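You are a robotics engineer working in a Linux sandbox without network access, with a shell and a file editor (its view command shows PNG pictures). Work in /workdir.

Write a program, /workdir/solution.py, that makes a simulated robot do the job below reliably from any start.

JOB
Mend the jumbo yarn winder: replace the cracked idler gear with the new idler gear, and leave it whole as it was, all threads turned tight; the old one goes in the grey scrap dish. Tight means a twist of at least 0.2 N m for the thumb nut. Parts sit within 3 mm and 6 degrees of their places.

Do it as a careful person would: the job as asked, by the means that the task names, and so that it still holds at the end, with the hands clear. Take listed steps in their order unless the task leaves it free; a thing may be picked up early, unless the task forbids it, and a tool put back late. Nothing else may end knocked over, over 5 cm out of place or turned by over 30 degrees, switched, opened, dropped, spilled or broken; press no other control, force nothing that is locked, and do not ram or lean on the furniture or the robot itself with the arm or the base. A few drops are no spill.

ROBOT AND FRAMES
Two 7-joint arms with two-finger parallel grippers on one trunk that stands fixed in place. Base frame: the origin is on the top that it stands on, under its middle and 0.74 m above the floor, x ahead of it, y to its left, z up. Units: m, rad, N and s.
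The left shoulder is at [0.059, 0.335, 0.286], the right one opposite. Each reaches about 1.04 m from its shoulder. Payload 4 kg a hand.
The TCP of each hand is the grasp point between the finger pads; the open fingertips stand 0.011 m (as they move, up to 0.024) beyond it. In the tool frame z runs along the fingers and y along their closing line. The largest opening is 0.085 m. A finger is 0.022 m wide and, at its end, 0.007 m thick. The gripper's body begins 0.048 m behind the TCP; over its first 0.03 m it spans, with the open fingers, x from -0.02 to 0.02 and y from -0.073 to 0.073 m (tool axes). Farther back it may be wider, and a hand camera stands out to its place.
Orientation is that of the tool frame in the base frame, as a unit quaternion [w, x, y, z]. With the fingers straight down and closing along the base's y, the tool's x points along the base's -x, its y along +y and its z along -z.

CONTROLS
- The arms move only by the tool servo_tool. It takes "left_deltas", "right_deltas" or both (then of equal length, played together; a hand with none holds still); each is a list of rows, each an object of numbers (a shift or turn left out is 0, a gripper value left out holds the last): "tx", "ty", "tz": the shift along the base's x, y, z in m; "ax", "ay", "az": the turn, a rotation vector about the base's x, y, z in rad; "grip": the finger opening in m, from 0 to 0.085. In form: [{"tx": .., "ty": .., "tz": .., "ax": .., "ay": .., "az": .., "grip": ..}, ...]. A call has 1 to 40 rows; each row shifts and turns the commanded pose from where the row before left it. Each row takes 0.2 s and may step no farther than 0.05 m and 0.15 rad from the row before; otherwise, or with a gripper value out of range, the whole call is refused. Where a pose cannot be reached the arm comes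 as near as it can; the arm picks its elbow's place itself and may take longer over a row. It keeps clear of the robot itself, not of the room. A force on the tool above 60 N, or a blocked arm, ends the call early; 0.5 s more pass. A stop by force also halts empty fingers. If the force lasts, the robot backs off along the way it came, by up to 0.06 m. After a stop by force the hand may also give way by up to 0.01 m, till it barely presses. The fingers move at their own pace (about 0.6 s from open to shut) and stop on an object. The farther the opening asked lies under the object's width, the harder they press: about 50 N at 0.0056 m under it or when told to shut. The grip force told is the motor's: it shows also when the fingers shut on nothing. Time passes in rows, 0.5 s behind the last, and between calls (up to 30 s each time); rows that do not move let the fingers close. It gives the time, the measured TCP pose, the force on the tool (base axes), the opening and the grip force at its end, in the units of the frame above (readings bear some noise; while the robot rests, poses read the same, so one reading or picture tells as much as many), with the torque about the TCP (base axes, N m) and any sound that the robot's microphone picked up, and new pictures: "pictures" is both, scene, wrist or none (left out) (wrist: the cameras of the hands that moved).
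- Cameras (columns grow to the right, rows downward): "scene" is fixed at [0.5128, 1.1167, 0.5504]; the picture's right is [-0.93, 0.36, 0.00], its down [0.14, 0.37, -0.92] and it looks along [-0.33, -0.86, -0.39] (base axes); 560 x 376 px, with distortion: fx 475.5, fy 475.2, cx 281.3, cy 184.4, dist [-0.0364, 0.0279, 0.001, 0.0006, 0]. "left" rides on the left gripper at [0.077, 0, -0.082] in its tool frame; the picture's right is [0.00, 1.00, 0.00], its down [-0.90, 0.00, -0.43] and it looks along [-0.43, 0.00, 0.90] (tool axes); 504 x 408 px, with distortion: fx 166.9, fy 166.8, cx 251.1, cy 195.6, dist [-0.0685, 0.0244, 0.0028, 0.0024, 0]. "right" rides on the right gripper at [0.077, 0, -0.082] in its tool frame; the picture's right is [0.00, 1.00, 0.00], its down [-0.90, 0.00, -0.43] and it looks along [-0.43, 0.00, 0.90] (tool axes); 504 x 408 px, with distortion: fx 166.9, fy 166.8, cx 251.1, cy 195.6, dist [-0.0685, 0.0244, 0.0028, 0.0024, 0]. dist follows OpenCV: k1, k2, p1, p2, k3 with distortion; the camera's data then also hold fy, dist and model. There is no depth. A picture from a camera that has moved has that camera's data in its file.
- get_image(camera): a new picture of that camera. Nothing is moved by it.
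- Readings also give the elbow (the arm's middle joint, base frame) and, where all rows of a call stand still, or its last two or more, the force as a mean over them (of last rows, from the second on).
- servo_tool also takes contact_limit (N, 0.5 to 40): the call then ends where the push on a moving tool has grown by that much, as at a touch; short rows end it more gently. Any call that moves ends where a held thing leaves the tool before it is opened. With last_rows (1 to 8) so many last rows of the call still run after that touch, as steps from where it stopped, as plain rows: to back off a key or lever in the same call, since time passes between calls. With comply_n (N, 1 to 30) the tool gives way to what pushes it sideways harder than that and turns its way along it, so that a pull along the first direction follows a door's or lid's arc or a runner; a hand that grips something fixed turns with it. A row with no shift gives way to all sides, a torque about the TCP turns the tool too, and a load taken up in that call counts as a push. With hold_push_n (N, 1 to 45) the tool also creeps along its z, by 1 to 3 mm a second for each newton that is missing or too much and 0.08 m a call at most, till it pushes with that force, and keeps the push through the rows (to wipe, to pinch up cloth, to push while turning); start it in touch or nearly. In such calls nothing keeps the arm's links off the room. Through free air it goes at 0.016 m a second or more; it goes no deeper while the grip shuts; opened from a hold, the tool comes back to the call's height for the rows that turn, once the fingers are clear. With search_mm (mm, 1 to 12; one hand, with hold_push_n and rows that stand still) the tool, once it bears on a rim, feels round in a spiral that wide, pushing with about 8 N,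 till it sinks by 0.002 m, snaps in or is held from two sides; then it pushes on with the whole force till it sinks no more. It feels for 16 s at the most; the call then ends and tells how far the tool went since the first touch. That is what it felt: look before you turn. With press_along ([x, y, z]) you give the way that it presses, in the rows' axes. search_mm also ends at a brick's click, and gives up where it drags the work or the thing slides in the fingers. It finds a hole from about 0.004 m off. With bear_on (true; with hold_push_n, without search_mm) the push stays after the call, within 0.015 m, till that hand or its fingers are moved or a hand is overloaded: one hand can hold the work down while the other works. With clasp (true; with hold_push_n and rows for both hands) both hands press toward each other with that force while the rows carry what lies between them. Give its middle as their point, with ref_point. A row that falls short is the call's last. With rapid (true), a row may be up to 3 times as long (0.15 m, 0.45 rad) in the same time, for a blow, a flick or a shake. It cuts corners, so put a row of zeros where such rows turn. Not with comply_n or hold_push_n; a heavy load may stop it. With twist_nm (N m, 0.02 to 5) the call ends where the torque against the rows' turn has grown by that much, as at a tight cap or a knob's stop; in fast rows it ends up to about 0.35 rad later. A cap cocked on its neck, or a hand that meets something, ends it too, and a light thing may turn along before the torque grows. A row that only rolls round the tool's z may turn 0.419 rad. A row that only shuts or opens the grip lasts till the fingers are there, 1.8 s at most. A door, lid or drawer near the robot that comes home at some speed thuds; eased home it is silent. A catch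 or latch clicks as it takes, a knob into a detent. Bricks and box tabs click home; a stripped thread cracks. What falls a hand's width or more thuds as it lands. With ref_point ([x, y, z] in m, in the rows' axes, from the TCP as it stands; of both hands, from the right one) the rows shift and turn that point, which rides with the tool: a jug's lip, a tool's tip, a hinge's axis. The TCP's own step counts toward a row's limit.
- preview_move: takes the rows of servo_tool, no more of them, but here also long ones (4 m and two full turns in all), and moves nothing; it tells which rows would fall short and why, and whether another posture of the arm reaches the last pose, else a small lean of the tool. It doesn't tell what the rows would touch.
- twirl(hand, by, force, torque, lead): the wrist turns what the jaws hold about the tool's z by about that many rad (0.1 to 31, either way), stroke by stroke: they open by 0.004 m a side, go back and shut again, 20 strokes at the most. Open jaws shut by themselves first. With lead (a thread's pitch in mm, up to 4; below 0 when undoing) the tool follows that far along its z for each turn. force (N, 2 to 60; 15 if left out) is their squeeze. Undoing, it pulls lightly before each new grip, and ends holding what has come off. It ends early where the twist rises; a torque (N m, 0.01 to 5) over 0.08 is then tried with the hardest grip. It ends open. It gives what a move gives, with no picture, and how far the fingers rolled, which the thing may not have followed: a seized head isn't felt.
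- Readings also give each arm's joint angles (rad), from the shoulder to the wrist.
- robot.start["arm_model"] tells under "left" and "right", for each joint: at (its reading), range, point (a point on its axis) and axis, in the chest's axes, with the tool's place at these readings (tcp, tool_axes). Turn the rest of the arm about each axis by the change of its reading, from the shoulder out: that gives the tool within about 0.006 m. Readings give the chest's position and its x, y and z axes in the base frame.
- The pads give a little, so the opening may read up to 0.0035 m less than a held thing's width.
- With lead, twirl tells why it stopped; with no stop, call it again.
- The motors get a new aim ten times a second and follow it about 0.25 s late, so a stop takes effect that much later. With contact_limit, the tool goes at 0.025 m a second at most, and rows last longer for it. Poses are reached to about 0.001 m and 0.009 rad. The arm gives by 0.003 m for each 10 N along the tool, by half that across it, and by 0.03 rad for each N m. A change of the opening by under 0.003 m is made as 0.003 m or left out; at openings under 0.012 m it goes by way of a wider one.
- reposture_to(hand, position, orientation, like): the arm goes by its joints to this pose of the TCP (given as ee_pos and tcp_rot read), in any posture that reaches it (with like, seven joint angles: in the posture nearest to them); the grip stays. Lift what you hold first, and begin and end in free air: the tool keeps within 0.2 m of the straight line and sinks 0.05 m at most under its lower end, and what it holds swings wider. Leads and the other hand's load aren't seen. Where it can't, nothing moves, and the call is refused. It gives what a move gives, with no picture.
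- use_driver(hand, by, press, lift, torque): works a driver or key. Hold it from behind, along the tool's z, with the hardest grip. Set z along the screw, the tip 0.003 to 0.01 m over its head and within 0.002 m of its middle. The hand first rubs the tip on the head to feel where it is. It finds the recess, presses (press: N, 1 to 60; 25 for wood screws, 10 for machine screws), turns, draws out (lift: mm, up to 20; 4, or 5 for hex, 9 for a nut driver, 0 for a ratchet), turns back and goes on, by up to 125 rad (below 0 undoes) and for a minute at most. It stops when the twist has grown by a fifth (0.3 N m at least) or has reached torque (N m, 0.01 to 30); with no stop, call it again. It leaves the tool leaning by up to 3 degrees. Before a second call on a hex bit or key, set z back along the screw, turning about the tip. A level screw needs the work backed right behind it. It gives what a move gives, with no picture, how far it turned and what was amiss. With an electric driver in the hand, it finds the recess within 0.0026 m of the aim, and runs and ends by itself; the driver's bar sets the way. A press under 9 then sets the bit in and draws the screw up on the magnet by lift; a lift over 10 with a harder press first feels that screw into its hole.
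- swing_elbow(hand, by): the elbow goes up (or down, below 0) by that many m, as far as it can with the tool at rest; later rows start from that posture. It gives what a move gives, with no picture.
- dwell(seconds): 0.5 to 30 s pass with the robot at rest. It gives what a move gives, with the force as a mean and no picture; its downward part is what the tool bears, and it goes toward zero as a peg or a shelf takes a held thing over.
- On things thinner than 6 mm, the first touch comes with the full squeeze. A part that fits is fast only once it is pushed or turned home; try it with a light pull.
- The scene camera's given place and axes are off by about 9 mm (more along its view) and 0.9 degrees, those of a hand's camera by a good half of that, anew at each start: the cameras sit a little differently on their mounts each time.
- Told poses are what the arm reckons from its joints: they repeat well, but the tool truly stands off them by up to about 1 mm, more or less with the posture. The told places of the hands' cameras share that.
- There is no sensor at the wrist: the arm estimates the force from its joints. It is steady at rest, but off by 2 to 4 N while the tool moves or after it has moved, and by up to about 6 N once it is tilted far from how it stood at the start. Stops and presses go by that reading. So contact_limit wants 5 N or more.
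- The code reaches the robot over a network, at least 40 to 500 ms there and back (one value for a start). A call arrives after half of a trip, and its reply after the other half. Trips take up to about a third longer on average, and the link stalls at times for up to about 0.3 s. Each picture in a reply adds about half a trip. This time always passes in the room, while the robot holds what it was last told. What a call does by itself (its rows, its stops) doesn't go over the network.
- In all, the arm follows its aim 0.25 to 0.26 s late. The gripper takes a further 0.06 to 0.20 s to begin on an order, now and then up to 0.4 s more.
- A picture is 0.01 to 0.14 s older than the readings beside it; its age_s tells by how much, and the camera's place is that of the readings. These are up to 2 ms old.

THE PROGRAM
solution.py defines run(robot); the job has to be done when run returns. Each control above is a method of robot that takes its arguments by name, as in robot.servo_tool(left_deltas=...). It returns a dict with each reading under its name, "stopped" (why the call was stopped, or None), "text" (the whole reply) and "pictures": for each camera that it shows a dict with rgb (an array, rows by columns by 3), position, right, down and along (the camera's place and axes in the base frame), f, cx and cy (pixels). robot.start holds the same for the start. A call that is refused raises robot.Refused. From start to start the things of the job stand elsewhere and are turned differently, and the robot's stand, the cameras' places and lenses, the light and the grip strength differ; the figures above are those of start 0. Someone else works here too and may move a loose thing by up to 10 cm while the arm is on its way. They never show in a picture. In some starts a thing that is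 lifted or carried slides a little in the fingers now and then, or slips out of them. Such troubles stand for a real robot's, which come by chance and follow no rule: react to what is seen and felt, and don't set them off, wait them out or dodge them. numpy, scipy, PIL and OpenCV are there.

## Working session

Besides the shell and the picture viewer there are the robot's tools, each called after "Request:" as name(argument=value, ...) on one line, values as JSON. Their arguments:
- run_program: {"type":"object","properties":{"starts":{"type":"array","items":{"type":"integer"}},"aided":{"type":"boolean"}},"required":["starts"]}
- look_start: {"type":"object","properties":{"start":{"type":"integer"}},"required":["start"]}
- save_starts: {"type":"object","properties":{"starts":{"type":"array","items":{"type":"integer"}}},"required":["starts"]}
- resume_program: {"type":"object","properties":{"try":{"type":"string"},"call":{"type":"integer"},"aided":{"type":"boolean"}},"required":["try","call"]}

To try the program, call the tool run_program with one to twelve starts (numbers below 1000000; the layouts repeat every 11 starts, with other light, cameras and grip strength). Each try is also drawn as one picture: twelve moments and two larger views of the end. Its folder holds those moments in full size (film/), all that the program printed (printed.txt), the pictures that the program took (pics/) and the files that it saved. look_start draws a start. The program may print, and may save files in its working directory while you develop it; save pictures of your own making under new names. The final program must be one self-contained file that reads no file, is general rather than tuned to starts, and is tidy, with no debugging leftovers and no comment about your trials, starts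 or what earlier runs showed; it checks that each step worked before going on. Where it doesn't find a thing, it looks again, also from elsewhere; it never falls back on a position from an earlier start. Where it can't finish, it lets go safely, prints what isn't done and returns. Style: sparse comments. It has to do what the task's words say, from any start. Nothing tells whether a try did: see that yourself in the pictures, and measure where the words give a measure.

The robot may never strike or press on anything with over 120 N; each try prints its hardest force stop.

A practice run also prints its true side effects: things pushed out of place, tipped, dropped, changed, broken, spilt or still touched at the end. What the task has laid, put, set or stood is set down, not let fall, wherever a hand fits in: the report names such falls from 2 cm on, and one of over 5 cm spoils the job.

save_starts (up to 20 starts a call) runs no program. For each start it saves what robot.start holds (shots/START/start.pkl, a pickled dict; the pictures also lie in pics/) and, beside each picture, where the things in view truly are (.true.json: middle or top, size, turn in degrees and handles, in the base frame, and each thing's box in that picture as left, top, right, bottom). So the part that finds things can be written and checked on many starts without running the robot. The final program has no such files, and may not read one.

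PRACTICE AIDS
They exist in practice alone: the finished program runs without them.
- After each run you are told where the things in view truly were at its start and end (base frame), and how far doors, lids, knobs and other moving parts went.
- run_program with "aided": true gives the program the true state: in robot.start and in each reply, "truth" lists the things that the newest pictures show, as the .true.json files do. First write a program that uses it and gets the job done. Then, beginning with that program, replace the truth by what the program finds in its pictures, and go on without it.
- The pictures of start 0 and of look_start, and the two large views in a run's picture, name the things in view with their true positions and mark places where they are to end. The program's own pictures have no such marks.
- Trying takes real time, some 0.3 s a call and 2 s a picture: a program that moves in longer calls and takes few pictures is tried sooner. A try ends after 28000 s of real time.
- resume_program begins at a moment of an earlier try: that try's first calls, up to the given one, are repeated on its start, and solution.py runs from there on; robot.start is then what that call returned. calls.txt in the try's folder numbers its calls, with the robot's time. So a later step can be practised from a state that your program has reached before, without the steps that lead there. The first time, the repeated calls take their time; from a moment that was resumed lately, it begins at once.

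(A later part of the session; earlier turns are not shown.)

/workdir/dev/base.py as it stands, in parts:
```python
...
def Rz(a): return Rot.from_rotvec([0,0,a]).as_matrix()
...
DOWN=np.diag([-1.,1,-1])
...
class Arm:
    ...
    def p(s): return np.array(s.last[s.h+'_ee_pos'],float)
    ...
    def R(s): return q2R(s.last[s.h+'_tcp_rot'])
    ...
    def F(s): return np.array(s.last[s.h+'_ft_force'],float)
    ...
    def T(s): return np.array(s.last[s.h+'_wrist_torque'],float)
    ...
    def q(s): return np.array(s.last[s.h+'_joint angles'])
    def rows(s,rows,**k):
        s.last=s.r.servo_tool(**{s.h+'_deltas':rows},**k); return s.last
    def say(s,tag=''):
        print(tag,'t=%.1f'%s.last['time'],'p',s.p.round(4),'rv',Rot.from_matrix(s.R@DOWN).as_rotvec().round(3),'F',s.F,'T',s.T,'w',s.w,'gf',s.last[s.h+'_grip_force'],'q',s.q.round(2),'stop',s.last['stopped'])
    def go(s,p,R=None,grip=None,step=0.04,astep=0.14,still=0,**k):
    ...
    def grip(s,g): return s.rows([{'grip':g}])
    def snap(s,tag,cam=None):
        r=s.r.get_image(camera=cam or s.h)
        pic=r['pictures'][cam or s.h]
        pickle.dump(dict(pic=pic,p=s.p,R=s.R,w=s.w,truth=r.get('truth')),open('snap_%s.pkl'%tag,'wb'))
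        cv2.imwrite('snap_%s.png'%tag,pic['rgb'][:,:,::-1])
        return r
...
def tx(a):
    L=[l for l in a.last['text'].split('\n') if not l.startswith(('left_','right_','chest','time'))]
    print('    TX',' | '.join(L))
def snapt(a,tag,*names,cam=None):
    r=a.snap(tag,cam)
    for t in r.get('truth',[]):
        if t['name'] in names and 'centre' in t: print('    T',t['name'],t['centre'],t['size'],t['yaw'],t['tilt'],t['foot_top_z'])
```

View /tmp/m.png

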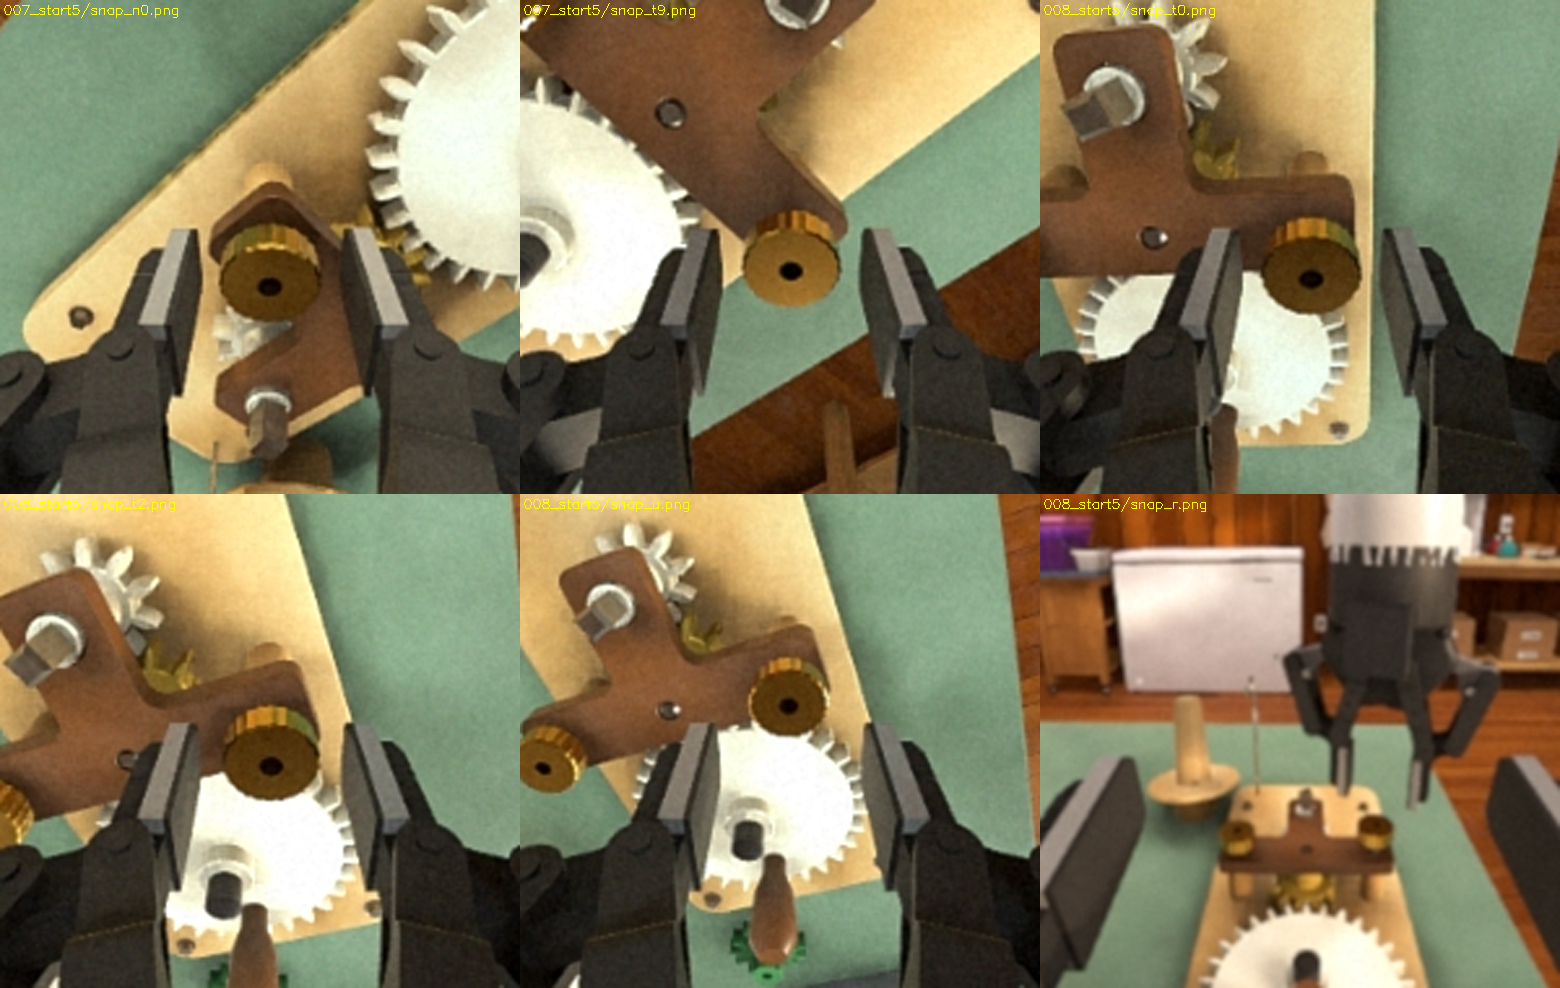

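```bash
cd /workdir; cat dev/base.py > solution.py; cat >> solution.py <<'EOF'

def run(robot):
    a=Arm(robot,'left'); b=Arm(robot,'right')
    a.go(a.p+[0,0,-0.005])
    def roll(ang,dz=0,**k):
        n=int(np.ceil(abs(ang)/0.4))
        a.rows([{'az':ang/n,'tz':dz/n}]*n,**k)
    roll(-0.5); a.say()
    a.grip(0.0); a.say('grip')
    for i in range(6):
        roll(0.8,0.8/6.283*0.001); a.say('r')
    snapt(a,'a','thumb nut')
    a.grip(0.036); roll(-4.8); a.grip(0.0); a.say('grip')
    for i in range(8):
        roll(0.6,0.6/6.283*0.001,twist_nm=0.3); a.say('r'); snapt(a,'b','thumb nut')
        if a.last['stopped']: break
    for i in range(6):
        a.rows([{'tz':0.001},{},{}]); a.say('up')
        if a.F[2]<-15: break
    snapt(a,'c','thumb nut')
EOF
```

```text
(no output)
```

Request:
resume_program(try="007_start5", call=98, aided=true)

```text
start 5: the program ran to its end; ended at 356 s after 36 calls; force stops 0; side effects: jw nut0 is still touched; picture: runs/009_start5/film.png
truly, at the start (base frame, m): crank wheel middle [0.47, 0.1, 0.054], turned 90.0 degrees; spindle gear middle [0.47, 0.233, 0.05], turned 108.0 degrees; idler gear middle [0.422, -0.06, 0.014], turned 81.0 degrees; gear bridge middle [0.47, 0.211, 0.055], turned 90.0 degrees; winding head middle [0.47, 0.234, 0.125], turned 108.0 degrees; axle cap middle [0.47, 0.1, 0.051], turned 90.0 degrees; thumb nut middle [0.52, 0.187, 0.068], turned 90.0 degrees; thumb nut middle [0.42, 0.187, 0.068], turned 90.0 degrees; cracked idler gear middle [0.468, 0.187, 0.035], turned 90.0 degrees; grey scrap dish top [0.47, -0.19, 0.003], turned 90.0 degrees; winder leaflet middle [0.199, -0.017, 0.133], turned 102.0 degrees; grey scrap dish middle [0.47, -0.19, 0.011],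 turned 90.0 degrees
truly, at the end (base frame, m): crank wheel middle [0.47, 0.1, 0.054], turned 90.0 degrees; spindle gear middle [0.47, 0.233, 0.05], turned 108.0 degrees; idler gear middle [0.422, -0.06, 0.014], turned 81.0 degrees; gear bridge middle [0.47, 0.211, 0.055], turned 90.0 degrees; winding head middle [0.355, 0.315, 0.062], turned 108.0 degrees; axle cap middle [0.47, 0.1, 0.051], turned 90.0 degrees; thumb nut middle [0.517, 0.186, 0.079], turned 115.0 degrees; thumb nut middle [0.42, 0.187, 0.068], turned 90.0 degrees; cracked idler gear middle [0.468, 0.187, 0.035], turned 90.0 degrees; grey scrap dish top [0.47, -0.19, 0.003], turned 90.0 degrees; grey scrap dish middle [0.47, -0.19, 0.011], turned 90.0 degrees; winder leaflet middle [0.199, -0.017, 0.133], turned 102.0 degrees
1.12 ] F [ 5.6 -4.1 -2.4] T [ 0.02 -0.08  0.09] w 0.0272 gf 50.7 q [ 0.98  1.    1.26  1.71 -1.    1.24 -1.49] stop None
    T thumb nut [0.52, 0.187, 0.074] [0.027, 0.027, 0.016] 12.0 0 [0.066, 0.082]
    T thumb nut [0.42, 0.187, 0.068] [0.027, 0.027, 0.016] 90.0 0 [0.06, 0.076]
r t=343.4 p [0.5211 0.1859 0.0924] rv [-0.004  0.    -0.52 ] F [ 4.9 -2.7 -2.4] T [ 0.06 -0.3   0.08] w 0.0272 gf 50.5 q [ 1.01  1.07  1.37  1.71 -1.09  1.34 -2.03] stop None
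    T thumb nut [0.52, 0.187, 0.074] [0.027, 0.027, 0.016] 46.0 0 [0.066, 0.082]
    T thumb nut [0.42, 0.187, 0.068] [0.027, 0.027, 0.016] 90.0 0 [0.06, 0.076]
r t=345.1 p [0.5209 0.1865 0.0924] rv [-0.006 -0.002  0.076] F [ 7.1 -1.1 -1.6] T [0.07 0.06 0.13] w 0.0272 gf 51.0 q [ 1.03  1.24  1.59  1.72 -1.24  1.54 -2.54] stop None
    T thumb nut [0.52, 0.187, 0.074] [0.027, 0.027, 0.016] 81.0 0 [0.066, 0.082]
    T thumb nut [0.42, 0.187, 0.068] [0.027, 0.027, 0.016] 90.0 0 [0.06, 0.076]
r t=347.1 p [0.5204 0.1871 0.093 ] rv [-0.014 -0.004  0.674] F [ 4.9  0.1 -2. ] T [ 0.04 -0.07  0.04] w 0.0272 gf 50.9 q [ 0.99  1.54  1.95  1.73 -1.49  1.94 -3.06] stop None
    T thumb nut [0.52, 0.187, 0.074] [0.027, 0.027, 0.016] 115.0 1 [0.066, 0.082]
    T thumb nut [0.42, 0.187, 0.068] [0.027, 0.027, 0.016] 90.0 0 [0.06, 0.076]
up t=348.8 p [0.5204 0.1871 0.0932] rv [-0.014 -0.004  0.674] F [ 5.9  0.8 -3.3] T [ 0.   -0.06  0.04] w 0.0272 gf 51.3 q [ 0.98  1.55  1.97  1.72 -1.5   1.96 -3.06] stop None
up t=350.2 p [0.5204 0.187  0.0934] rv [-0.014 -0.004  0.674] F [ 6.1  0.7 -3.6] T [ 0.01 -0.07  0.04] w 0.0272 gf 50.7 q [ 0.98  1.55  1.97  1.72 -1.5   1.96 -3.06] stop None
up t=351.5 p [0.5182 0.1863 0.0945] rv [-0.012  0.004  0.674] F [ 0.2 -1.1 -2.3] T [0.06 0.04 0.03] w 0.0272 gf 50.9 q [ 0.98  1.54  1.96  1.72 -1.49  1.96 -3.06] stop None
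up t=352.9 p [0.5182 0.1864 0.0954] rv [-0.012  0.004  0.674] F [ 0.  -0.9 -2.9] T [0.04 0.   0.04] w 0.0272 gf 50.8 q [ 0.98  1.54  1.96  1.72 -1.49  1.96 -3.06] stop None
up t=354.2 p [0.5182 0.1864 0.0961] rv [-0.012  0.004  0.674] F [-0.3 -0.5 -3.1] T [-0.03 -0.05  0.02] w 0.0272 gf 51.1 q [ 0.98  1.54  1.97  1.72 -1.48  1.96 -3.06] stop None
up t=355.6 p [0.518  0.1862 0.097 ] rv [-0.012  0.004  0.674] F [-0.9 -0.3 -2.6] T [-0.09 -0.17  0.01] w 0.0272 gf 50.3 q [ 0.98  1.54  1.97  1.72 -1.48  1.97 -3.06] stop None
    T thumb nut [0.517, 0.186, 0.079] [0.027, 0.027, 0.016] 115.0 0 [0.07, 0.087]
    T thumb nut [0.42, 0.187, 0.068] [0.027, 0.027, 0.016] 90.0 0 [0.06, 0.076]
```

```bash
cd /workdir; grep -v "0.42, 0.187" $(ls -d runs/* | tail -1)/printed.txt | sed 's/q \[.*\] stop/ /' | cut -c1-200
```

```text
 t=317.4 p [0.5209 0.1865 0.091 ] rv [-0.002  0.015 -1.228] F [ 1.8 -0.6  1.3] T [0.1  0.3  0.03] w 0.0396 gf 0.0   None
grip t=318.6 p [0.5201 0.1866 0.0912] rv [-0.002  0.015 -1.225] F [-0.3 -1.4  1.5] T [0.17 0.3  0.02] w 0.0269 gf 50.6   None
r t=319.9 p [0.5202 0.1866 0.0914] rv [-0.006  0.012 -0.421] F [-0.1 -0.3 -2.4] T [0.05 0.03 0.02] w 0.0269 gf 50.8   None
r t=321.2 p [0.52   0.1866 0.0917] rv [-0.01   0.006  0.38 ] F [ 0.7  0.8 -1.8] T [0.09 0.02 0.01] w 0.0269 gf 50.2   None
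r t=323.6 p [0.5201 0.1865 0.0918] rv [-0.012  0.006  0.673] F [ 1.5 -0.3 -3.1] T [ 0.    0.18 -0.04] w 0.0269 gf 51.0   None
r t=324.8 p [0.52   0.1865 0.0918] rv [-0.014  0.004  0.679] F [ 4.1 -0.9 -3.3] T [-0.18  0.05 -0.04] w 0.0269 gf 50.7   None
r t=325.7 p [0.52   0.1865 0.0917] rv [-0.016  0.002  0.679] F [ 4.  -1.  -3.3] T [-0.18  0.01 -0.03] w 0.0269 gf 51.0   None
r t=326.7 p [0.52   0.1865 0.0917] rv [-0.014  0.002  0.679] F [ 4.2 -1.1 -3.5] T [-0.16  0.02 -0.03] w 0.0269 gf 51.2   None
    T thumb nut [0.52, 0.187, 0.073] [0.027, 0.027, 0.016] -159.0 0 [0.065, 0.081]
grip t=334.4 p [0.5187 0.1877 0.0911] rv [-0.017 -0.01   2.163] F [ 3.3  1.3 -1.5] T [-0.08  0.08  0.15] w 0.0272 gf 51.1   None
r t=335.6 p [0.5187 0.1873 0.0914] rv [-0.017 -0.006  2.759] F [ 2.5 -0.6  0.2] T [0.14 0.06 0.19] w 0.0272 gf 50.8   None
    T thumb nut [0.52, 0.187, 0.073] [0.027, 0.027, 0.016] -125.0 0 [0.065, 0.081]
r t=337.1 p [0.5187 0.1862 0.0915] rv [ 0.012  0.006 -2.919] F [ 1.4 -1.1 -0.9] T [0.11 0.13 0.03] w 0.0272 gf 50.9   None
    T thumb nut [0.52, 0.187, 0.073] [0.027, 0.027, 0.016] -91.0 0 [0.065, 0.081]
r t=338.7 p [0.519  0.1855 0.092 ] rv [ 0.008  0.008 -2.319] F [ 1.3 -2.6 -2.9] T [-0.07 -0.18  0.11] w 0.0272 gf 51.2   None
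    T thumb nut [0.52, 0.187, 0.074] [0.027, 0.027, 0.016] -57.0 0 [0.066, 0.082]
r t=340.2 p [0.5198 0.1854 0.092 ] rv [ 0.005  0.005 -1.722] F [ 3.1 -2.8 -1.3] T [-0.18  0.08  0.16] w 0.0272 gf 50.7   None
    T thumb nut [0.52, 0.187, 0.074] [0.027, 0.027, 0.016] -22.0 0 [0.066, 0.082]
r t=341.8 p [0.5204 0.1853 0.0921] rv [ 0.     0.002 -1.12 ] F [ 5.6 -4.1 -2.4] T [ 0.02 -0.08  0.09] w 0.0272 gf 50.7   None
    T thumb nut [0.52, 0.187, 0.074] [0.027, 0.027, 0.016] 12.0 0 [0.066, 0.082]
r t=343.4 p [0.5211 0.1859 0.0924] rv [-0.004  0.    -0.52 ] F [ 4.9 -2.7 -2.4] T [ 0.06 -0.3   0.08] w 0.0272 gf 50.5   None
    T thumb nut [0.52, 0.187, 0.074] [0.027, 0.027, 0.016] 46.0 0 [0.066, 0.082]
r t=345.1 p [0.5209 0.1865 0.0924] rv [-0.006 -0.002  0.076] F [ 7.1 -1.1 -1.6] T [0.07 0.06 0.13] w 0.0272 gf 51.0   None
    T thumb nut [0.52, 0.187, 0.074] [0.027, 0.027, 0.016] 81.0 0 [0.066, 0.082]
r t=347.1 p [0.5204 0.1871 0.093 ] rv [-0.014 -0.004  0.674] F [ 4.9  0.1 -2. ] T [ 0.04 -0.07  0.04] w 0.0272 gf 50.9   None
    T thumb nut [0.52, 0.187, 0.074] [0.027, 0.027, 0.016] 115.0 1 [0.066, 0.082]
up t=348.8 p [0.5204 0.1871 0.0932] rv [-0.014 -0.004  0.674] F [ 5.9  0.8 -3.3] T [ 0.   -0.06  0.04] w 0.0272 gf 51.3   None
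up t=350.2 p [0.5204 0.187  0.0934] rv [-0.014 -0.004  0.674] F [ 6.1  0.7 -3.6] T [ 0.01 -0.07  0.04] w 0.0272 gf 50.7   None
up t=351.5 p [0.5182 0.1863 0.0945] rv [-0.012  0.004  0.674] F [ 0.2 -1.1 -2.3] T [0.06 0.04 0.03] w 0.0272 gf 50.9   None
up t=352.9 p [0.5182 0.1864 0.0954] rv [-0.012  0.004  0.674] F [ 0.  -0.9 -2.9] T [0.04 0.   0.04] w 0.0272 gf 50.8   None
up t=354.2 p [0.5182 0.1864 0.0961] rv [-0.012  0.004  0.674] F [-0.3 -0.5 -3.1] T [-0.03 -0.05  0.02] w 0.0272 gf 51.1   None
up t=355.6 p [0.518  0.1862 0.097 ] rv [-0.012  0.004  0.674] F [-0.9 -0.3 -2.6] T [-0.09 -0.17  0.01] w 0.0272 gf 50.3   None
    T thumb nut [0.517, 0.186, 0.079] [0.027, 0.027, 0.016] 115.0 0 [0.07, 0.087]
```

```bash
cd /workdir; grep -n "" runs/009_start5/calls.txt | sed -n '107,116p'; cat >> dev/base.py <<'EOF'

def roll(a,ang,dz=0,step=0.4,still=0,**k):
    n=int(np.ceil(abs(ang)/step))
    return a.rows([{'az':ang/n,'tz':dz/n}]*n+[{}]*still,**k)
def sh(a,tag=''):
    rv=Rot.from_matrix(a.R@DOWN).as_euler('xyz')
    print(tag,'t=%.1f'%a.last['time'],(a.p*1000).round(1),'e',rv.round(3),'F',a.F,'T',a.T,'w',a.w,'gf',a.last[a.h+'_grip_force'],'q7',a.q[6].round(2),'STOP' if a.last['stopped'] else '')
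def near(a,name,p,tag='x'):
    r=a.snap(tag)
    L=[t for t in r.get('truth',[]) if t['name']==name and 'centre' in t]
    if L:
        t=min(L,key=lambda t:np.linalg.norm(np.array(t['centre'][:2])-p[:2])); print('    T',t['name'],t['centre'],t['yaw'],t['tilt'],t['foot_top_z']); return t
EOF
cat dev/base.py > solution.py; cat >> solution.py <<'EOF'

def run(robot):
    a=Arm(robot,'left')
    N=np.array([0.52,0.1865,0])
    nut=lambda: near(a,'thumb nut',N)
    a.go(N+[0,0,0.091],Rz(-0.72)@DOWN); roll(a,-4.0); sh(a)
    a.grip(0.0); sh(a,'grip')
    roll(a,4.0,0.0006); sh(a); nut()
    a.grip(0.036); roll(a,-4.0); a.grip(0.0); sh(a,'grip')
    for i in range(10):
        roll(a,0.4,0.00006,twist_nm=0.4,step=0.2); sh(a,'r'); nut()
        if a.last['stopped']: break
    for i in range(8):
        a.rows([{'tz':0.001},{},{}]); sh(a,'up')
        if a.F[2]<-15: break
    nut()
    a.go(N+[0,0,0.1]); sh(a); nut()
    a.rows([{'tz':-0.001}]*15,contact_limit=5); sh(a,'touch'); nut()
    for k in range(2):
        for i in range(4):
            roll(a,-1.0,hold_push_n=5); sh(a,'in'); tx(a); nut()
        a.grip(0.036); nut(); roll(a,4.0); a.grip(0.0); sh(a,'grip')
EOF
```

```text
107:107 326.7 s servo_tool
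108:108 326.9 s get_image
109:109 328.2 s servo_tool
110:110 333.2 s servo_tool
111:111 334.4 s servo_tool
112:112 335.6 s servo_tool
113:113 335.8 s get_image
114:114 337.1 s servo_tool
115:115 337.4 s get_image
116:116 338.7 s servo_tool
```

Request:
resume_program(try="007_start5", call=98, aided=true)

```text
start 5: the program ran to its end; ended at 399 s after 65 calls; force stops 0; side effects: jw nut0 is still touched; picture: runs/010_start5/film.png
truly, at the start (base frame, m): crank wheel middle [0.47, 0.1, 0.054], turned 90.0 degrees; spindle gear middle [0.47, 0.233, 0.05], turned 108.0 degrees; idler gear middle [0.422, -0.06, 0.014], turned 81.0 degrees; gear bridge middle [0.47, 0.211, 0.055], turned 90.0 degrees; winding head middle [0.47, 0.234, 0.125], turned 108.0 degrees; axle cap middle [0.47, 0.1, 0.051], turned 90.0 degrees; thumb nut middle [0.52, 0.187, 0.068], turned 90.0 degrees; thumb nut middle [0.42, 0.187, 0.068], turned 90.0 degrees; cracked idler gear middle [0.468, 0.187, 0.035], turned 90.0 degrees; grey scrap dish top [0.47, -0.19, 0.003], turned 90.0 degrees; winder leaflet middle [0.199, -0.017, 0.133], turned 102.0 degrees; grey scrap dish middle [0.47, -0.19, 0.011], turned 90.0 degrees
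truly, at the end (base frame, m): crank wheel middle [0.47, 0.1, 0.054], turned 90.0 degrees; spindle gear middle [0.47, 0.233, 0.05], turned 108.0 degrees; idler gear middle [0.422, -0.06, 0.014], turned 81.0 degrees; gear bridge middle [0.47, 0.211, 0.055], turned 90.0 degrees; winding head middle [0.355, 0.315, 0.062], turned 108.0 degrees; axle cap middle [0.47, 0.1, 0.051], turned 90.0 degrees; thumb nut middle [0.52, 0.187, 0.073], turned 90.0 degrees; thumb nut middle [0.42, 0.187, 0.068], turned 90.0 degrees; cracked idler gear middle [0.468, 0.187, 0.035], turned 90.0 degrees; grey scrap dish top [0.47, -0.19, 0.003], turned 90.0 degrees; grey scrap dish middle [0.47, -0.19, 0.011], turned 90.0 degrees; winder leaflet middle [0.199, -0.017, 0.133], turned 102.0 degrees
gf 51.2 q7 -2.8 STOP
    T thumb nut [0.52, 0.187, 0.074] -171.0 0 [0.066, 0.082]
in t=365.1 [519.8 187.2  92.2] e [ 0.003  0.003 -1.717] F [-1.1  0.9  3.5] T [-0.06  0.19  0.26] w 0.0269 gf 50.7 q7 -1.98 
    TX left joints allow a turn about the tool's z of: [5.76, -2.269]
    T thumb nut [0.52, 0.187, 0.074] 132.0 0 [0.066, 0.082]
in t=367.8 [520.4 187.   91.9] e [ 2.000e-03  8.000e-03 -2.719e+00] F [-0.7  2.4  4.8] T [-0.22  0.05  0.35] w 0.0269 gf 51.0 q7 -1.15 
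    TX left joints allow a turn about the tool's z of: [4.712, -3.316]
    T thumb nut [0.52, 0.187, 0.074] 74.0 0 [0.066, 0.082]
in t=370.4 [520.4 186.7  91.7] e [-1.00e-03  4.00e-03  2.57e+00] F [-2.4  0.7  5.5] T [ 0.04 -0.06  0.24] w 0.0269 gf 51.1 q7 -0.3 
    TX left joints allow a turn about the tool's z of: [3.665, -4.189]
    T thumb nut [0.52, 0.187, 0.073] 17.0 0 [0.065, 0.082]
in t=373.0 [520.1 186.5  91.4] e [0.003 0.    1.564] F [-1.9  0.   5. ] T [0.2  0.13 0.28] w 0.0269 gf 50.9 q7 0.57 
    TX left joints allow a turn about the tool's z of: [2.793, -5.236]
    T thumb nut [0.52, 0.187, 0.073] -41.0 0 [0.065, 0.081]
    T thumb nut [0.52, 0.187, 0.073] -41.0 0 [0.065, 0.081]
grip t=381.4 [518.9 187.4  88.6] e [ 0.     0.    -0.721] F [ 0.9 -1.3 -1.4] T [0.1  0.16 0.1 ] w 0.0264 gf 50.7 q7 -1.96 
in t=383.6 [520.3 187.8  88.3] e [ 0.003  0.    -1.718] F [ 0.1 -0.6  5.9] T [0.16 0.31 0.18] w 0.0264 gf 50.7 q7 -1.11 
    TX left joints allow a turn about the tool's z of: [5.76, -2.269]
    T thumb nut [0.52, 0.187, 0.073] -98.0 0 [0.065, 0.081]
in t=386.2 [521.1 187.3  88.1] e [ 1.000e-03  4.000e-03 -2.719e+00] F [ 1.5 -0.9  5. ] T [0.13 0.18 0.2 ] w 0.0264 gf 50.6 q7 -0.3 
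    TX left joints allow a turn about the tool's z of: [4.712, -3.316]
    T thumb nut [0.52, 0.187, 0.073] -155.0 0 [0.065, 0.081]
in t=388.9 [521. 186.  88.] e [-2.000e-03  8.000e-03  2.561e+00] F [ 0.8 -1.2  4.8] T [0.05 0.01 0.13] w 0.0264 gf 50.2 q7 0.5 
    TX left joints allow a turn about the tool's z of: [3.665, -4.189]
    T thumb nut [0.52, 0.187, 0.073] 147.0 0 [0.065, 0.081]
in t=391.5 [519.6 185.4  87.8] e [-0.003  0.003  1.562] F [-0.4 -2.4  7.8] T [0.03 0.28 0.1 ] w 0.0264 gf 50.7 q7 1.28 
    TX left joints allow a turn about the tool's z of: [2.618, -5.236]
    T thumb nut [0.52, 0.187, 0.073] 90.0 0 [0.065, 0.081]
    T thumb nut [0.52, 0.187, 0.073] 90.0 0 [0.065, 0.081]
grip t=399.0 [519.3 187.1  84.3] e [-0.001  0.002 -0.718] F [ 0.5 -1.  -0.4] T [0.19 0.11 0.06] w 0.0269 gf 50.7 q7 -1.8
```

```bash
cd /workdir; cat $(ls -d runs/* | tail -1)/printed.txt | cut -c1-250
```

```text
 t=320.4 [520.4 187.   91.3] e [0.    0.    1.562] F [-1.3 -0.8 -1.4] T [-0.13 -0.24  0.12] w 0.0396 gf 0.0 q7 0.56 
grip t=321.8 [520.  186.8  91.2] e [0.003 0.    1.564] F [-2.1 -0.8 -0.3] T [-0.08 -0.18  0.09] w 0.0269 gf 50.6 q7 0.56 
 t=325.5 [519.8 186.4  92.3] e [ 0.002  0.001 -0.718] F [ 0.5 -0.1 -1.6] T [0.14 0.2  0.12] w 0.0269 gf 50.9 q7 -1.96 
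    T thumb nut [0.52, 0.187, 0.074] -39.0 0 [0.066, 0.082]
grip t=332.2 [519.9 186.2  91.8] e [0.003 0.    1.565] F [ 1.4 -0.1  0.4] T [-0.22  0.21  0.18] w 0.0269 gf 51.1 q7 0.5 
r t=333.3 [520.1 186.2  91.9] e [2.000e-03 1.000e-03 1.969e+00] F [ 0.9 -0.9 -0.2] T [-0.09  0.05  0.13] w 0.0269 gf 50.7 q7 0.16 
    T thumb nut [0.52, 0.187, 0.074] -16.0 0 [0.066, 0.082]
r t=334.9 [520.2 186.3  92. ] e [2.000e-03 1.000e-03 2.362e+00] F [ 2.2 -1.6  0.7] T [0.1  0.35 0.21] w 0.0269 gf 51.2 q7 -0.19 
    T thumb nut [0.52, 0.187, 0.074] 6.0 0 [0.066, 0.082]
r t=336.4 [520.3 186.5  92.1] e [2.000e-03 2.000e-03 2.763e+00] F [-0.2 -0.3 -1.4] T [-0.04 -0.1   0.03] w 0.0269 gf 50.7 q7 -0.53 
    T thumb nut [0.52, 0.187, 0.074] 29.0 0 [0.066, 0.082]
r t=337.9 [520.3 186.7  92.2] e [ 4.000e-03  2.000e-03 -3.114e+00] F [ 0.2  0.1 -0.1] T [-0.14  0.05  0.01] w 0.0269 gf 50.9 q7 -0.86 
    T thumb nut [0.52, 0.187, 0.074] 52.0 0 [0.066, 0.082]
r t=339.5 [520.3 186.8  92.3] e [ 0.000e+00  2.000e-03 -2.719e+00] F [-0.7  0.2 -0.5] T [-0.08 -0.07  0.17] w 0.0269 gf 51.4 q7 -1.2 
    T thumb nut [0.52, 0.187, 0.074] 75.0 0 [0.066, 0.082]
r t=341.0 [520.2 187.1  92.3] e [ 3.000e-03  1.000e-03 -2.316e+00] F [ 0.4  0.5 -0.2] T [-0.22  0.11  0.12] w 0.0269 gf 50.5 q7 -1.52 
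    T thumb nut [0.52, 0.187, 0.074] 98.0 0 [0.066, 0.082]
r t=342.5 [519.8 186.7  92.4] e [ 0.004  0.002 -1.916] F [-0.7  0.1 -0.6] T [-0.1  -0.11  0.13] w 0.0269 gf 51.3 q7 -1.85 
    T thumb nut [0.52, 0.186, 0.074] 121.0 0 [0.066, 0.082]
r t=344.1 [520.  186.8  92.4] e [ 0.003  0.003 -1.514] F [-0.1 -2.2 -2.6] T [ 0.21 -0.09  0.03] w 0.0269 gf 50.7 q7 -2.17 
    T thumb nut [0.52, 0.186, 0.074] 144.0 0 [0.066, 0.082]
r t=345.6 [519.5 186.8  92.4] e [ 6.000e-03  1.000e-03 -1.119e+00] F [ 0.9 -1.1 -0.4] T [0.14 0.15 0.13] w 0.0269 gf 50.6 q7 -2.49 
    T thumb nut [0.52, 0.186, 0.074] 166.0 0 [0.066, 0.082]
r t=347.1 [519.9 187.2  92.4] e [ 0.006  0.002 -0.718] F [-0.4 -0.9 -1.7] T [ 0.16 -0.05  0.09] w 0.0269 gf 50.5 q7 -2.8 
    T thumb nut [0.52, 0.187, 0.074] -171.0 0 [0.066, 0.082]
up t=348.9 [520.  187.2  92.4] e [ 0.004  0.001 -0.721] F [-0.4 -0.9 -1.7] T [ 0.16 -0.04  0.1 ] w 0.0269 gf 50.7 q7 -2.8 
up t=350.2 [520.  187.3  93.9] e [ 0.006  0.002 -0.721] F [-0.2 -0.6 -2.8] T [0.12 0.03 0.06] w 0.0269 gf 50.6 q7 -2.8 
up t=351.6 [520.  187.2  95. ] e [ 0.006  0.002 -0.721] F [-0.6 -1.5 -2.7] T [ 0.22 -0.03  0.06] w 0.0269 gf 50.5 q7 -2.8 
up t=352.9 [520.2 187.   95.5] e [ 0.006  0.002 -0.721] F [-0.9 -1.3 -2.5] T [ 0.17 -0.08  0.03] w 0.0269 gf 50.7 q7 -2.8 
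up t=354.3 [520.  187.1  96.5] e [ 0.006  0.002 -0.721] F [-0.5 -0.8 -2.8] T [ 0.06 -0.01  0.04] w 0.0269 gf 50.7 q7 -2.8 
up t=355.6 [520.  187.1  98.2] e [ 0.006  0.002 -0.721] F [-0.8 -0.6 -2.1] T [ 0.03 -0.06  0.03] w 0.0269 gf 51.0 q7 -2.8 
up t=357.0 [520.3 186.5  99. ] e [ 0.006  0.002 -0.721] F [ 1.4 -1.  -2.5] T [0.09 0.28 0.03] w 0.0269 gf 50.9 q7 -2.8 
up t=358.3 [520.1 186.6  99.9] e [ 0.006  0.002 -0.721] F [ 1.9 -1.1 -3.1] T [0.1  0.35 0.05] w 0.0269 gf 50.5 q7 -2.8 
    T thumb nut [0.52, 0.186, 0.081] -171.0 0 [0.073, 0.089]
 t=359.6 [520.1 186.6  99.9] e [ 0.006  0.002 -0.721] F [ 2.  -1.2 -3. ] T [0.11 0.37 0.03] w 0.0269 gf 50.9 q7 -2.8 
    T thumb nut [0.52, 0.186, 0.081] -171.0 0 [0.073, 0.089]
touch t=362.5 [519.5 187.   92.4] e [ 0.004  0.001 -0.721] F [ 0.8 -0.7 -0.8] T [0.06 0.25 0.2 ] w 0.0269 gf 51.2 q7 -2.8 STOP
    T thumb nut [0.52, 0.187, 0.074] -171.0 0 [0.066, 0.082]
in t=365.1 [519.8 187.2  92.2] e [ 0.003  0.003 -1.717] F [-1.1  0.9  3.5] T [-0.06  0.19  0.26] w 0.0269 gf 50.7 q7 -1.98 
    TX left joints allow a turn about the tool's z of: [5.76, -2.269]
    T thumb nut [0.52, 0.187, 0.074] 132.0 0 [0.066, 0.082]
in t=367.8 [520.4 187.   91.9] e [ 2.000e-03  8.000e-03 -2.719e+00] F [-0.7  2.4  4.8] T [-0.22  0.05  0.35] w 0.0269 gf 51.0 q7 -1.15 
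    TX left joints allow a turn about the tool's z of: [4.712, -3.316]
    T thumb nut [0.52, 0.187, 0.074] 74.0 0 [0.066, 0.082]
in t=370.4 [520.4 186.7  91.7] e [-1.00e-03  4.00e-03  2.57e+00] F [-2.4  0.7  5.5] T [ 0.04 -0.06  0.24] w 0.0269 gf 51.1 q7 -0.3 
    TX left joints allow a turn about the tool's z of: [3.665, -4.189]
    T thumb nut [0.52, 0.187, 0.073] 17.0 0 [0.065, 0.082]
in t=373.0 [520.1 186.5  91.4] e [0.003 0.    1.564] F [-1.9  0.   5. ] T [0.2  0.13 0.28] w 0.0269 gf 50.9 q7 0.57 
    TX left joints allow a turn about the tool's z of: [2.793, -5.236]
    T thumb nut [0.52, 0.187, 0.073] -41.0 0 [0.065, 0.081]
    T thumb nut [0.52, 0.187, 0.073] -41.0 0 [0.065, 0.081]
grip t=381.4 [518.9 187.4  88.6] e [ 0.     0.    -0.721] F [ 0.9 -1.3 -1.4] T [0.1  0.16 0.1 ] w 0.0264 gf 50.7 q7 -1.96 
in t=383.6 [520.3 187.8  88.3] e [ 0.003  0.    -1.718] F [ 0.1 -0.6  5.9] T [0.16 0.31 0.18] w 0.0264 gf 50.7 q7 -1.11 
    TX left joints allow a turn about the tool's z of: [5.76, -2.269]
    T thumb nut [0.52, 0.187, 0.073] -98.0 0 [0.065, 0.081]
in t=386.2 [521.1 187.3  88.1] e [ 1.000e-03  4.000e-03 -2.719e+00] F [ 1.5 -0.9  5. ] T [0.13 0.18 0.2 ] w 0.0264 gf 50.6 q7 -0.3 
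    TX left joints allow a turn about the tool's z of: [4.712, -3.316]
    T thumb nut [0.52, 0.187, 0.073] -155.0 0 [0.065, 0.081]
in t=388.9 [521. 186.  88.] e [-2.000e-03  8.000e-03  2.561e+00] F [ 0.8 -1.2  4.8] T [0.05 0.01 0.13] w 0.0264 gf 50.2 q7 0.5 
    TX left joints allow a turn about the tool's z of: [3.665, -4.189]
    T thumb nut [0.52, 0.187, 0.073] 147.0 0 [0.065, 0.081]
in t=391.5 [519.6 185.4  87.8] e [-0.003  0.003  1.562] F [-0.4 -2.4  7.8] T [0.03 0.28 0.1 ] w 0.0264 gf 50.7 q7 1.28 
    TX left joints allow a turn about the tool's z of: [2.618, -5.236]
    T thumb nut [0.52, 0.187, 0.073] 90.0 0 [0.065, 0.081]
    T thumb nut [0.52, 0.187, 0.073] 90.0 0 [0.065, 0.081]
grip t=399.0 [519.3 187.1  84.3] e [-0.001  0.002 -0.718] F [ 0.5 -1.  -0.4] T [0.19 0.11 0.06] w 0.0269 gf 50.7 q7 -1.8 
```

```bash
cd /workdir; cat dev/base.py > solution.py; cat >> solution.py <<'EOF'

def run(robot):
    a=Arm(robot,'left')
    N=np.array([0.52,0.1865,0])
    nut=lambda: near(a,'thumb nut',N)
    a.go(N+[0,0,0.092],Rz(-1.7)@DOWN); sh(a)
    a.grip(0.0); sh(a,'grip'); nut()
    for i in range(8):
        roll(a,0.05,twist_nm=0.6,step=0.025,still=2); sh(a,'r'); nut()
        if a.last['stopped']: break
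    for i in range(8):
        a.rows([{'tz':0.001},{},{}]); sh(a,'up')
        if a.F[2]<-15: break
    nut()
    a.go(N+[0,0,0.092]); sh(a); nut()
EOF
```

```text
(no output)
```

Request:
resume_program(try="008_start5", call=100, aided=true)

```text
start 5: the program ran to its end; ended at 421 s after 30 calls; force stops 0; side effects: jw nut0 is still touched; picture: runs/011_start5/film.png
truly, at the start (base frame, m): crank wheel middle [0.47, 0.1, 0.054], turned 90.0 degrees; spindle gear middle [0.47, 0.233, 0.05], turned 108.0 degrees; idler gear middle [0.422, -0.06, 0.014], turned 81.0 degrees; gear bridge middle [0.47, 0.211, 0.055], turned 90.0 degrees; winding head middle [0.47, 0.234, 0.125], turned 108.0 degrees; axle cap middle [0.47, 0.1, 0.051], turned 90.0 degrees; thumb nut middle [0.52, 0.187, 0.068], turned 90.0 degrees; thumb nut middle [0.42, 0.187, 0.068], turned 90.0 degrees; cracked idler gear middle [0.468, 0.187, 0.035], turned 90.0 degrees; grey scrap dish top [0.47, -0.19, 0.003], turned 90.0 degrees; winder leaflet middle [0.199, -0.017, 0.133], turned 102.0 degrees; grey scrap dish middle [0.47, -0.19, 0.011], turned 90.0 degrees
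truly, at the end (base frame, m): crank wheel middle [0.47, 0.1, 0.054], turned 90.0 degrees; spindle gear middle [0.47, 0.233, 0.05], turned 108.0 degrees; idler gear middle [0.422, -0.06, 0.014], turned 81.0 degrees; gear bridge middle [0.47, 0.211, 0.055], turned 90.0 degrees; winding head middle [0.355, 0.315, 0.062], turned 108.0 degrees; axle cap middle [0.47, 0.1, 0.051], turned 90.0 degrees; thumb nut middle [0.52, 0.187, 0.074], turned 147.0 degrees; thumb nut middle [0.42, 0.187, 0.068], turned 90.0 degrees; cracked idler gear middle [0.468, 0.187, 0.035], turned 90.0 degrees; grey scrap dish top [0.47, -0.19, 0.003], turned 90.0 degrees; grey scrap dish middle [0.47, -0.19, 0.011], turned 90.0 degrees; winder leaflet middle [0.199, -0.017, 0.133], turned 102.0 degrees
0.1 187.   91.8] e [ 1.00e-03 -1.00e-03 -1.61e+00] F [ 1.6  1.3 -1.3] T [-0.25  0.19 -0.04] w 0.0272 gf 50.5 q7 -1.48 
    T thumb nut [0.52, 0.187, 0.074] 145.0 0 [0.066, 0.082]
r t=398.7 [519.9 187.4  91.8] e [-0.    -0.003 -1.555] F [ 0.9 -1.2 -1. ] T [0.15 0.24 0.01] w 0.0272 gf 50.7 q7 -1.52 
    T thumb nut [0.52, 0.187, 0.074] 145.0 0 [0.066, 0.082]
r t=400.6 [520.  186.8  91.9] e [-0.    -0.003 -1.501] F [ 0.9 -2.2 -0.5] T [0.36 0.1  0.09] w 0.0269 gf 50.7 q7 -1.57 
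    T thumb nut [0.52, 0.187, 0.074] 145.0 0 [0.066, 0.082]
r t=402.6 [520.  186.6  91.9] e [-0.    -0.003 -1.455] F [ 1.4 -0.8 -1.1] T [0.16 0.19 0.09] w 0.0269 gf 51.0 q7 -1.6 
    T thumb nut [0.52, 0.187, 0.074] 145.0 0 [0.066, 0.082]
r t=404.5 [520.  186.6  92. ] e [ 1.000e-03 -2.000e-03 -1.408e+00] F [ 0.6 -0.3 -1.4] T [ 0.13  0.07 -0.04] w 0.0269 gf 50.6 q7 -1.64 
    T thumb nut [0.52, 0.187, 0.074] 145.0 0 [0.066, 0.082]
r t=406.4 [520.  186.3  92. ] e [-0.    -0.003 -1.36 ] F [ 0.4 -0.1 -1.1] T [ 0.04  0.05 -0.31] w 0.0269 gf 50.7 q7 -1.68 
    T thumb nut [0.52, 0.187, 0.074] 145.0 0 [0.066, 0.082]
r t=408.3 [520.2 186.   91.9] e [-0.    -0.003 -1.313] F [ 1.  -0.7 -0.5] T [ 0.07  0.16 -0.36] w 0.0269 gf 51.0 q7 -1.72 
    T thumb nut [0.52, 0.187, 0.074] 145.0 0 [0.066, 0.082]
up t=410.0 [520.2 186.   91.9] e [-0.    -0.003 -1.313] F [ 4.  -2.2 -0.6] T [ 0.02  0.21 -0.29] w 0.0269 gf 50.9 q7 -1.72 
up t=411.4 [519.6 187.1  93.6] e [-2.000e-03 -1.000e-03 -1.297e+00] F [ 2.5 -1.6 -2.3] T [0.22 0.36 0.17] w 0.0269 gf 50.3 q7 -1.73 
up t=412.8 [520.2 186.8  95.3] e [-0.    -0.003 -1.299] F [ 2.3 -1.9 -2.2] T [0.25 0.33 0.18] w 0.0269 gf 50.9 q7 -1.73 
up t=414.1 [519.8 186.9  95.9] e [-0.    -0.003 -1.299] F [ 2.  -1.8 -1.9] T [0.19 0.29 0.19] w 0.0269 gf 50.3 q7 -1.74 
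up t=415.4 [520.  186.7  96.7] e [-0.    -0.003 -1.299] F [ 1.3 -1.8 -1.2] T [0.18 0.19 0.17] w 0.0269 gf 50.5 q7 -1.74 
up t=416.8 [520.  186.5  97.5] e [-0.    -0.003 -1.299] F [ 1.1 -1.8 -0.5] T [0.2  0.18 0.15] w 0.0269 gf 50.7 q7 -1.74 
up t=418.2 [519.8 186.8  99. ] e [-0.    -0.003 -1.299] F [ 0.6 -0.9 -1.4] T [0.09 0.1  0.19] w 0.0269 gf 50.6 q7 -1.74 
up t=419.5 [519.8 186.5  99.7] e [-0.    -0.003 -1.299] F [ 0.1 -1.3 -1. ] T [0.13 0.02 0.17] w 0.0269 gf 50.7 q7 -1.74 
    T thumb nut [0.52, 0.186, 0.082] 147.0 1 [0.073, 0.09]
 t=420.9 [519.8 187.1  92. ] e [-0.    -0.003 -1.299] F [ 1.9 -3.3 -3.3] T [0.46 0.37 0.16] w 0.0269 gf 51.2 q7 -1.73 
    T thumb nut [0.52, 0.187, 0.074] 147.0 0 [0.066, 0.082]
```

```bash
cd /workdir; head -9 $(ls -d runs/* | tail -1)/printed.txt | cut -c1-250; tail -3 runs/010_start5/calls.txt
cat dev/base.py > solution.py; cat >> solution.py <<'EOF'

def run(robot):
    a=Arm(robot,'left')
    N=np.array([0.52,0.1865,0])
    nut=lambda: near(a,'thumb nut',N)
    a.grip(0.036)
    z=0.0905
    for k in range(6):
        a.go(N+[0,0,z],Rz(-0.72)@DOWN); a.grip(0.0); sh(a,'grip')
        roll(a,-5.0,-0.0008,still=2); z-=0.0008; sh(a,'in'); nut()
        a.grip(0.036); roll(a,5.0)
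    a.go(N+[0,0,z],Rz(-0.72)@DOWN); a.grip(0.0); sh(a,'grip')
    for i in range(24):
        roll(a,-0.1,step=0.05,still=2); sh(a,'r'); nut()
        if abs(a.T[2])>0.9: break
EOF
```

```text
 t=391.2 [520.3 187.   91.9] e [ 0.    -0.003 -1.702] F [ 0.8  0.5 -0.5] T [-0.19  0.06  0.17] w 0.0396 gf 0.0 q7 -1.4 
grip t=392.5 [520.1 187.3  91.9] e [ 0.    -0.003 -1.702] F [0.7 0.6 0. ] T [-0.18  0.07  0.16] w 0.0269 gf 50.8 q7 -1.4 
    T thumb nut [0.52, 0.187, 0.074] 145.0 0 [0.066, 0.082]
r t=394.8 [520.1 187.1  91.9] e [-1.00e-03 -1.00e-03 -1.66e+00] F [ 1.4  0.2 -1.1] T [-0.14  0.14 -0.11] w 0.0269 gf 50.9 q7 -1.44 
    T thumb nut [0.52, 0.187, 0.074] 145.0 0 [0.066, 0.082]
r t=396.8 [520.1 187.   91.8] e [ 1.00e-03 -1.00e-03 -1.61e+00] F [ 1.6  1.3 -1.3] T [-0.25  0.19 -0.04] w 0.0272 gf 50.5 q7 -1.48 
    T thumb nut [0.52, 0.187, 0.074] 145.0 0 [0.066, 0.082]
r t=398.7 [519.9 187.4  91.8] e [-0.    -0.003 -1.555] F [ 0.9 -1.2 -1. ] T [0.15 0.24 0.01] w 0.0272 gf 50.7 q7 -1.52 
    T thumb nut [0.52, 0.187, 0.074] 145.0 0 [0.066, 0.082]
161 393.7 s get_image
162 397.8 s servo_tool
163 399.0 s servo_tool
```

Request:
resume_program(try="010_start5", call=162, aided=true)

```text
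start 5: the program ran to its end; ended at 529 s after 87 calls; force stops 0; side effects: jw nut0 is still touched; picture: runs/012_start5/film.png
truly, at the start (base frame, m): crank wheel middle [0.47, 0.1, 0.054], turned 90.0 degrees; spindle gear middle [0.47, 0.233, 0.05], turned 108.0 degrees; idler gear middle [0.422, -0.06, 0.014], turned 81.0 degrees; gear bridge middle [0.47, 0.211, 0.055], turned 90.0 degrees; winding head middle [0.47, 0.234, 0.125], turned 108.0 degrees; axle cap middle [0.47, 0.1, 0.051], turned 90.0 degrees; thumb nut middle [0.52, 0.187, 0.068], turned 90.0 degrees; thumb nut middle [0.42, 0.187, 0.068], turned 90.0 degrees; cracked idler gear middle [0.468, 0.187, 0.035], turned 90.0 degrees; grey scrap dish top [0.47, -0.19, 0.003], turned 90.0 degrees; winder leaflet middle [0.199, -0.017, 0.133], turned 102.0 degrees; grey scrap dish middle [0.47, -0.19, 0.011], turned 90.0 degrees
truly, at the end (base frame, m): crank wheel middle [0.47, 0.1, 0.054], turned 90.0 degrees; spindle gear middle [0.47, 0.233, 0.05], turned 108.0 degrees; idler gear middle [0.422, -0.06, 0.014], turned 81.0 degrees; gear bridge middle [0.47, 0.211, 0.055], turned 90.0 degrees; winding head middle [0.355, 0.315, 0.062], turned 108.0 degrees; axle cap middle [0.47, 0.1, 0.051], turned 90.0 degrees; thumb nut middle [0.52, 0.187, 0.068], turned 171.0 degrees; thumb nut middle [0.42, 0.187, 0.068], turned 90.0 degrees; cracked idler gear middle [0.468, 0.187, 0.035], turned 90.0 degrees; grey scrap dish top [0.47, -0.19, 0.003], turned 90.0 degrees; grey scrap dish middle [0.47, -0.19, 0.011], turned 90.0 degrees; winder leaflet middle [0.199, -0.017, 0.133], turned 102.0 degrees
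0.8 q7 -0.98 
    T thumb nut [0.52, 0.187, 0.068] 174.0 0 [0.06, 0.076]
r t=504.8 [520.1 187.1  85.5] e [-0.003  0.002 -1.915] F [ 3.3  1.4 -1. ] T [-0.17  0.18  0.31] w 0.0272 gf 50.2 q7 -0.9 
    T thumb nut [0.52, 0.187, 0.068] 174.0 0 [0.06, 0.076]
r t=506.7 [519.9 186.7  85.6] e [-2.000e-03  4.000e-03 -2.014e+00] F [ 1.6  0.4 -1.7] T [-0.11  0.28  0.14] w 0.0269 gf 50.3 q7 -0.81 
    T thumb nut [0.52, 0.187, 0.068] 174.0 0 [0.06, 0.076]
r t=508.6 [520.4 187.2  85.9] e [-0.003  0.004 -2.115] F [ 1.1  0.6 -1.1] T [-0.05  0.02  0.23] w 0.0269 gf 50.6 q7 -0.73 
    T thumb nut [0.52, 0.187, 0.068] 173.0 0 [0.06, 0.076]
r t=510.6 [519.7 186.5  85.9] e [-0.003  0.004 -2.215] F [ 0.8 -1.8 -2.4] T [0.15 0.17 0.2 ] w 0.0269 gf 50.9 q7 -0.65 
    T thumb nut [0.52, 0.187, 0.068] 173.0 0 [0.06, 0.076]
r t=512.5 [519.9 186.8  85.9] e [-0.003  0.003 -2.318] F [ 0.3 -1.4 -0.5] T [0.16 0.05 0.15] w 0.0272 gf 50.6 q7 -0.56 
    T thumb nut [0.52, 0.187, 0.068] 173.0 0 [0.06, 0.076]
r t=514.4 [519.9 186.8  86.1] e [-1.00e-03  3.00e-03 -2.42e+00] F [ 1.2 -1.4 -2. ] T [0.1  0.21 0.07] w 0.0269 gf 50.7 q7 -0.46 
    T thumb nut [0.52, 0.187, 0.068] 173.0 0 [0.06, 0.076]
r t=517.1 [519.9 186.7  86.2] e [-1.000e-03  3.000e-03 -2.513e+00] F [-0.3  0.4  0.1] T [-0.23 -0.19  0.2 ] w 0.0269 gf 50.2 q7 -0.39 
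    T thumb nut [0.52, 0.187, 0.068] 173.0 0 [0.06, 0.076]
r t=519.1 [520.2 186.9  86.1] e [ 1.000e-03  2.000e-03 -2.613e+00] F [ 0.6 -1.7 -1.8] T [0.1  0.04 0.19] w 0.0269 gf 50.3 q7 -0.3 
    T thumb nut [0.52, 0.187, 0.068] 172.0 0 [0.06, 0.076]
r t=521.0 [519.8 186.7  86. ] e [-2.000e-03  2.000e-03 -2.714e+00] F [ 1.6 -0.1 -1.6] T [-0.2   0.25  0.2 ] w 0.0272 gf 51.2 q7 -0.22 
    T thumb nut [0.52, 0.187, 0.068] 172.0 0 [0.06, 0.076]
r t=523.1 [520.  186.8  85.9] e [-1.000e-03  4.000e-03 -2.818e+00] F [ 0.9  0.2 -0.1] T [-0.14  0.27  0.32] w 0.0269 gf 50.8 q7 -0.14 
    T thumb nut [0.52, 0.187, 0.068] 172.0 0 [0.06, 0.076]
r t=525.0 [520.  186.7  85.9] e [-4.000e-03  2.000e-03 -2.909e+00] F [ 1.9 -1.4 -0.8] T [0.27 0.38 0.48] w 0.0264 gf 50.8 q7 -0.07 
    T thumb nut [0.52, 0.187, 0.068] 172.0 0 [0.06, 0.076]
r t=526.9 [520.2 186.7  85.8] e [-0.004  0.004 -3.014] F [ 1.6  1.2 -1.2] T [-0.52  0.13  0.26] w 0.0269 gf 50.5 q7 0.01 
    T thumb nut [0.52, 0.187, 0.068] 171.0 0 [0.06, 0.076]
r t=528.8 [520.  186.7  85.7] e [-0.004  0.004 -3.118] F [-0.1 -0.5  0.2] T [-0.02 -0.18  0.04] w 0.0272 gf 50.3 q7 0.1 
    T thumb nut [0.52, 0.187, 0.068] 171.0 0 [0.06, 0.076]
```

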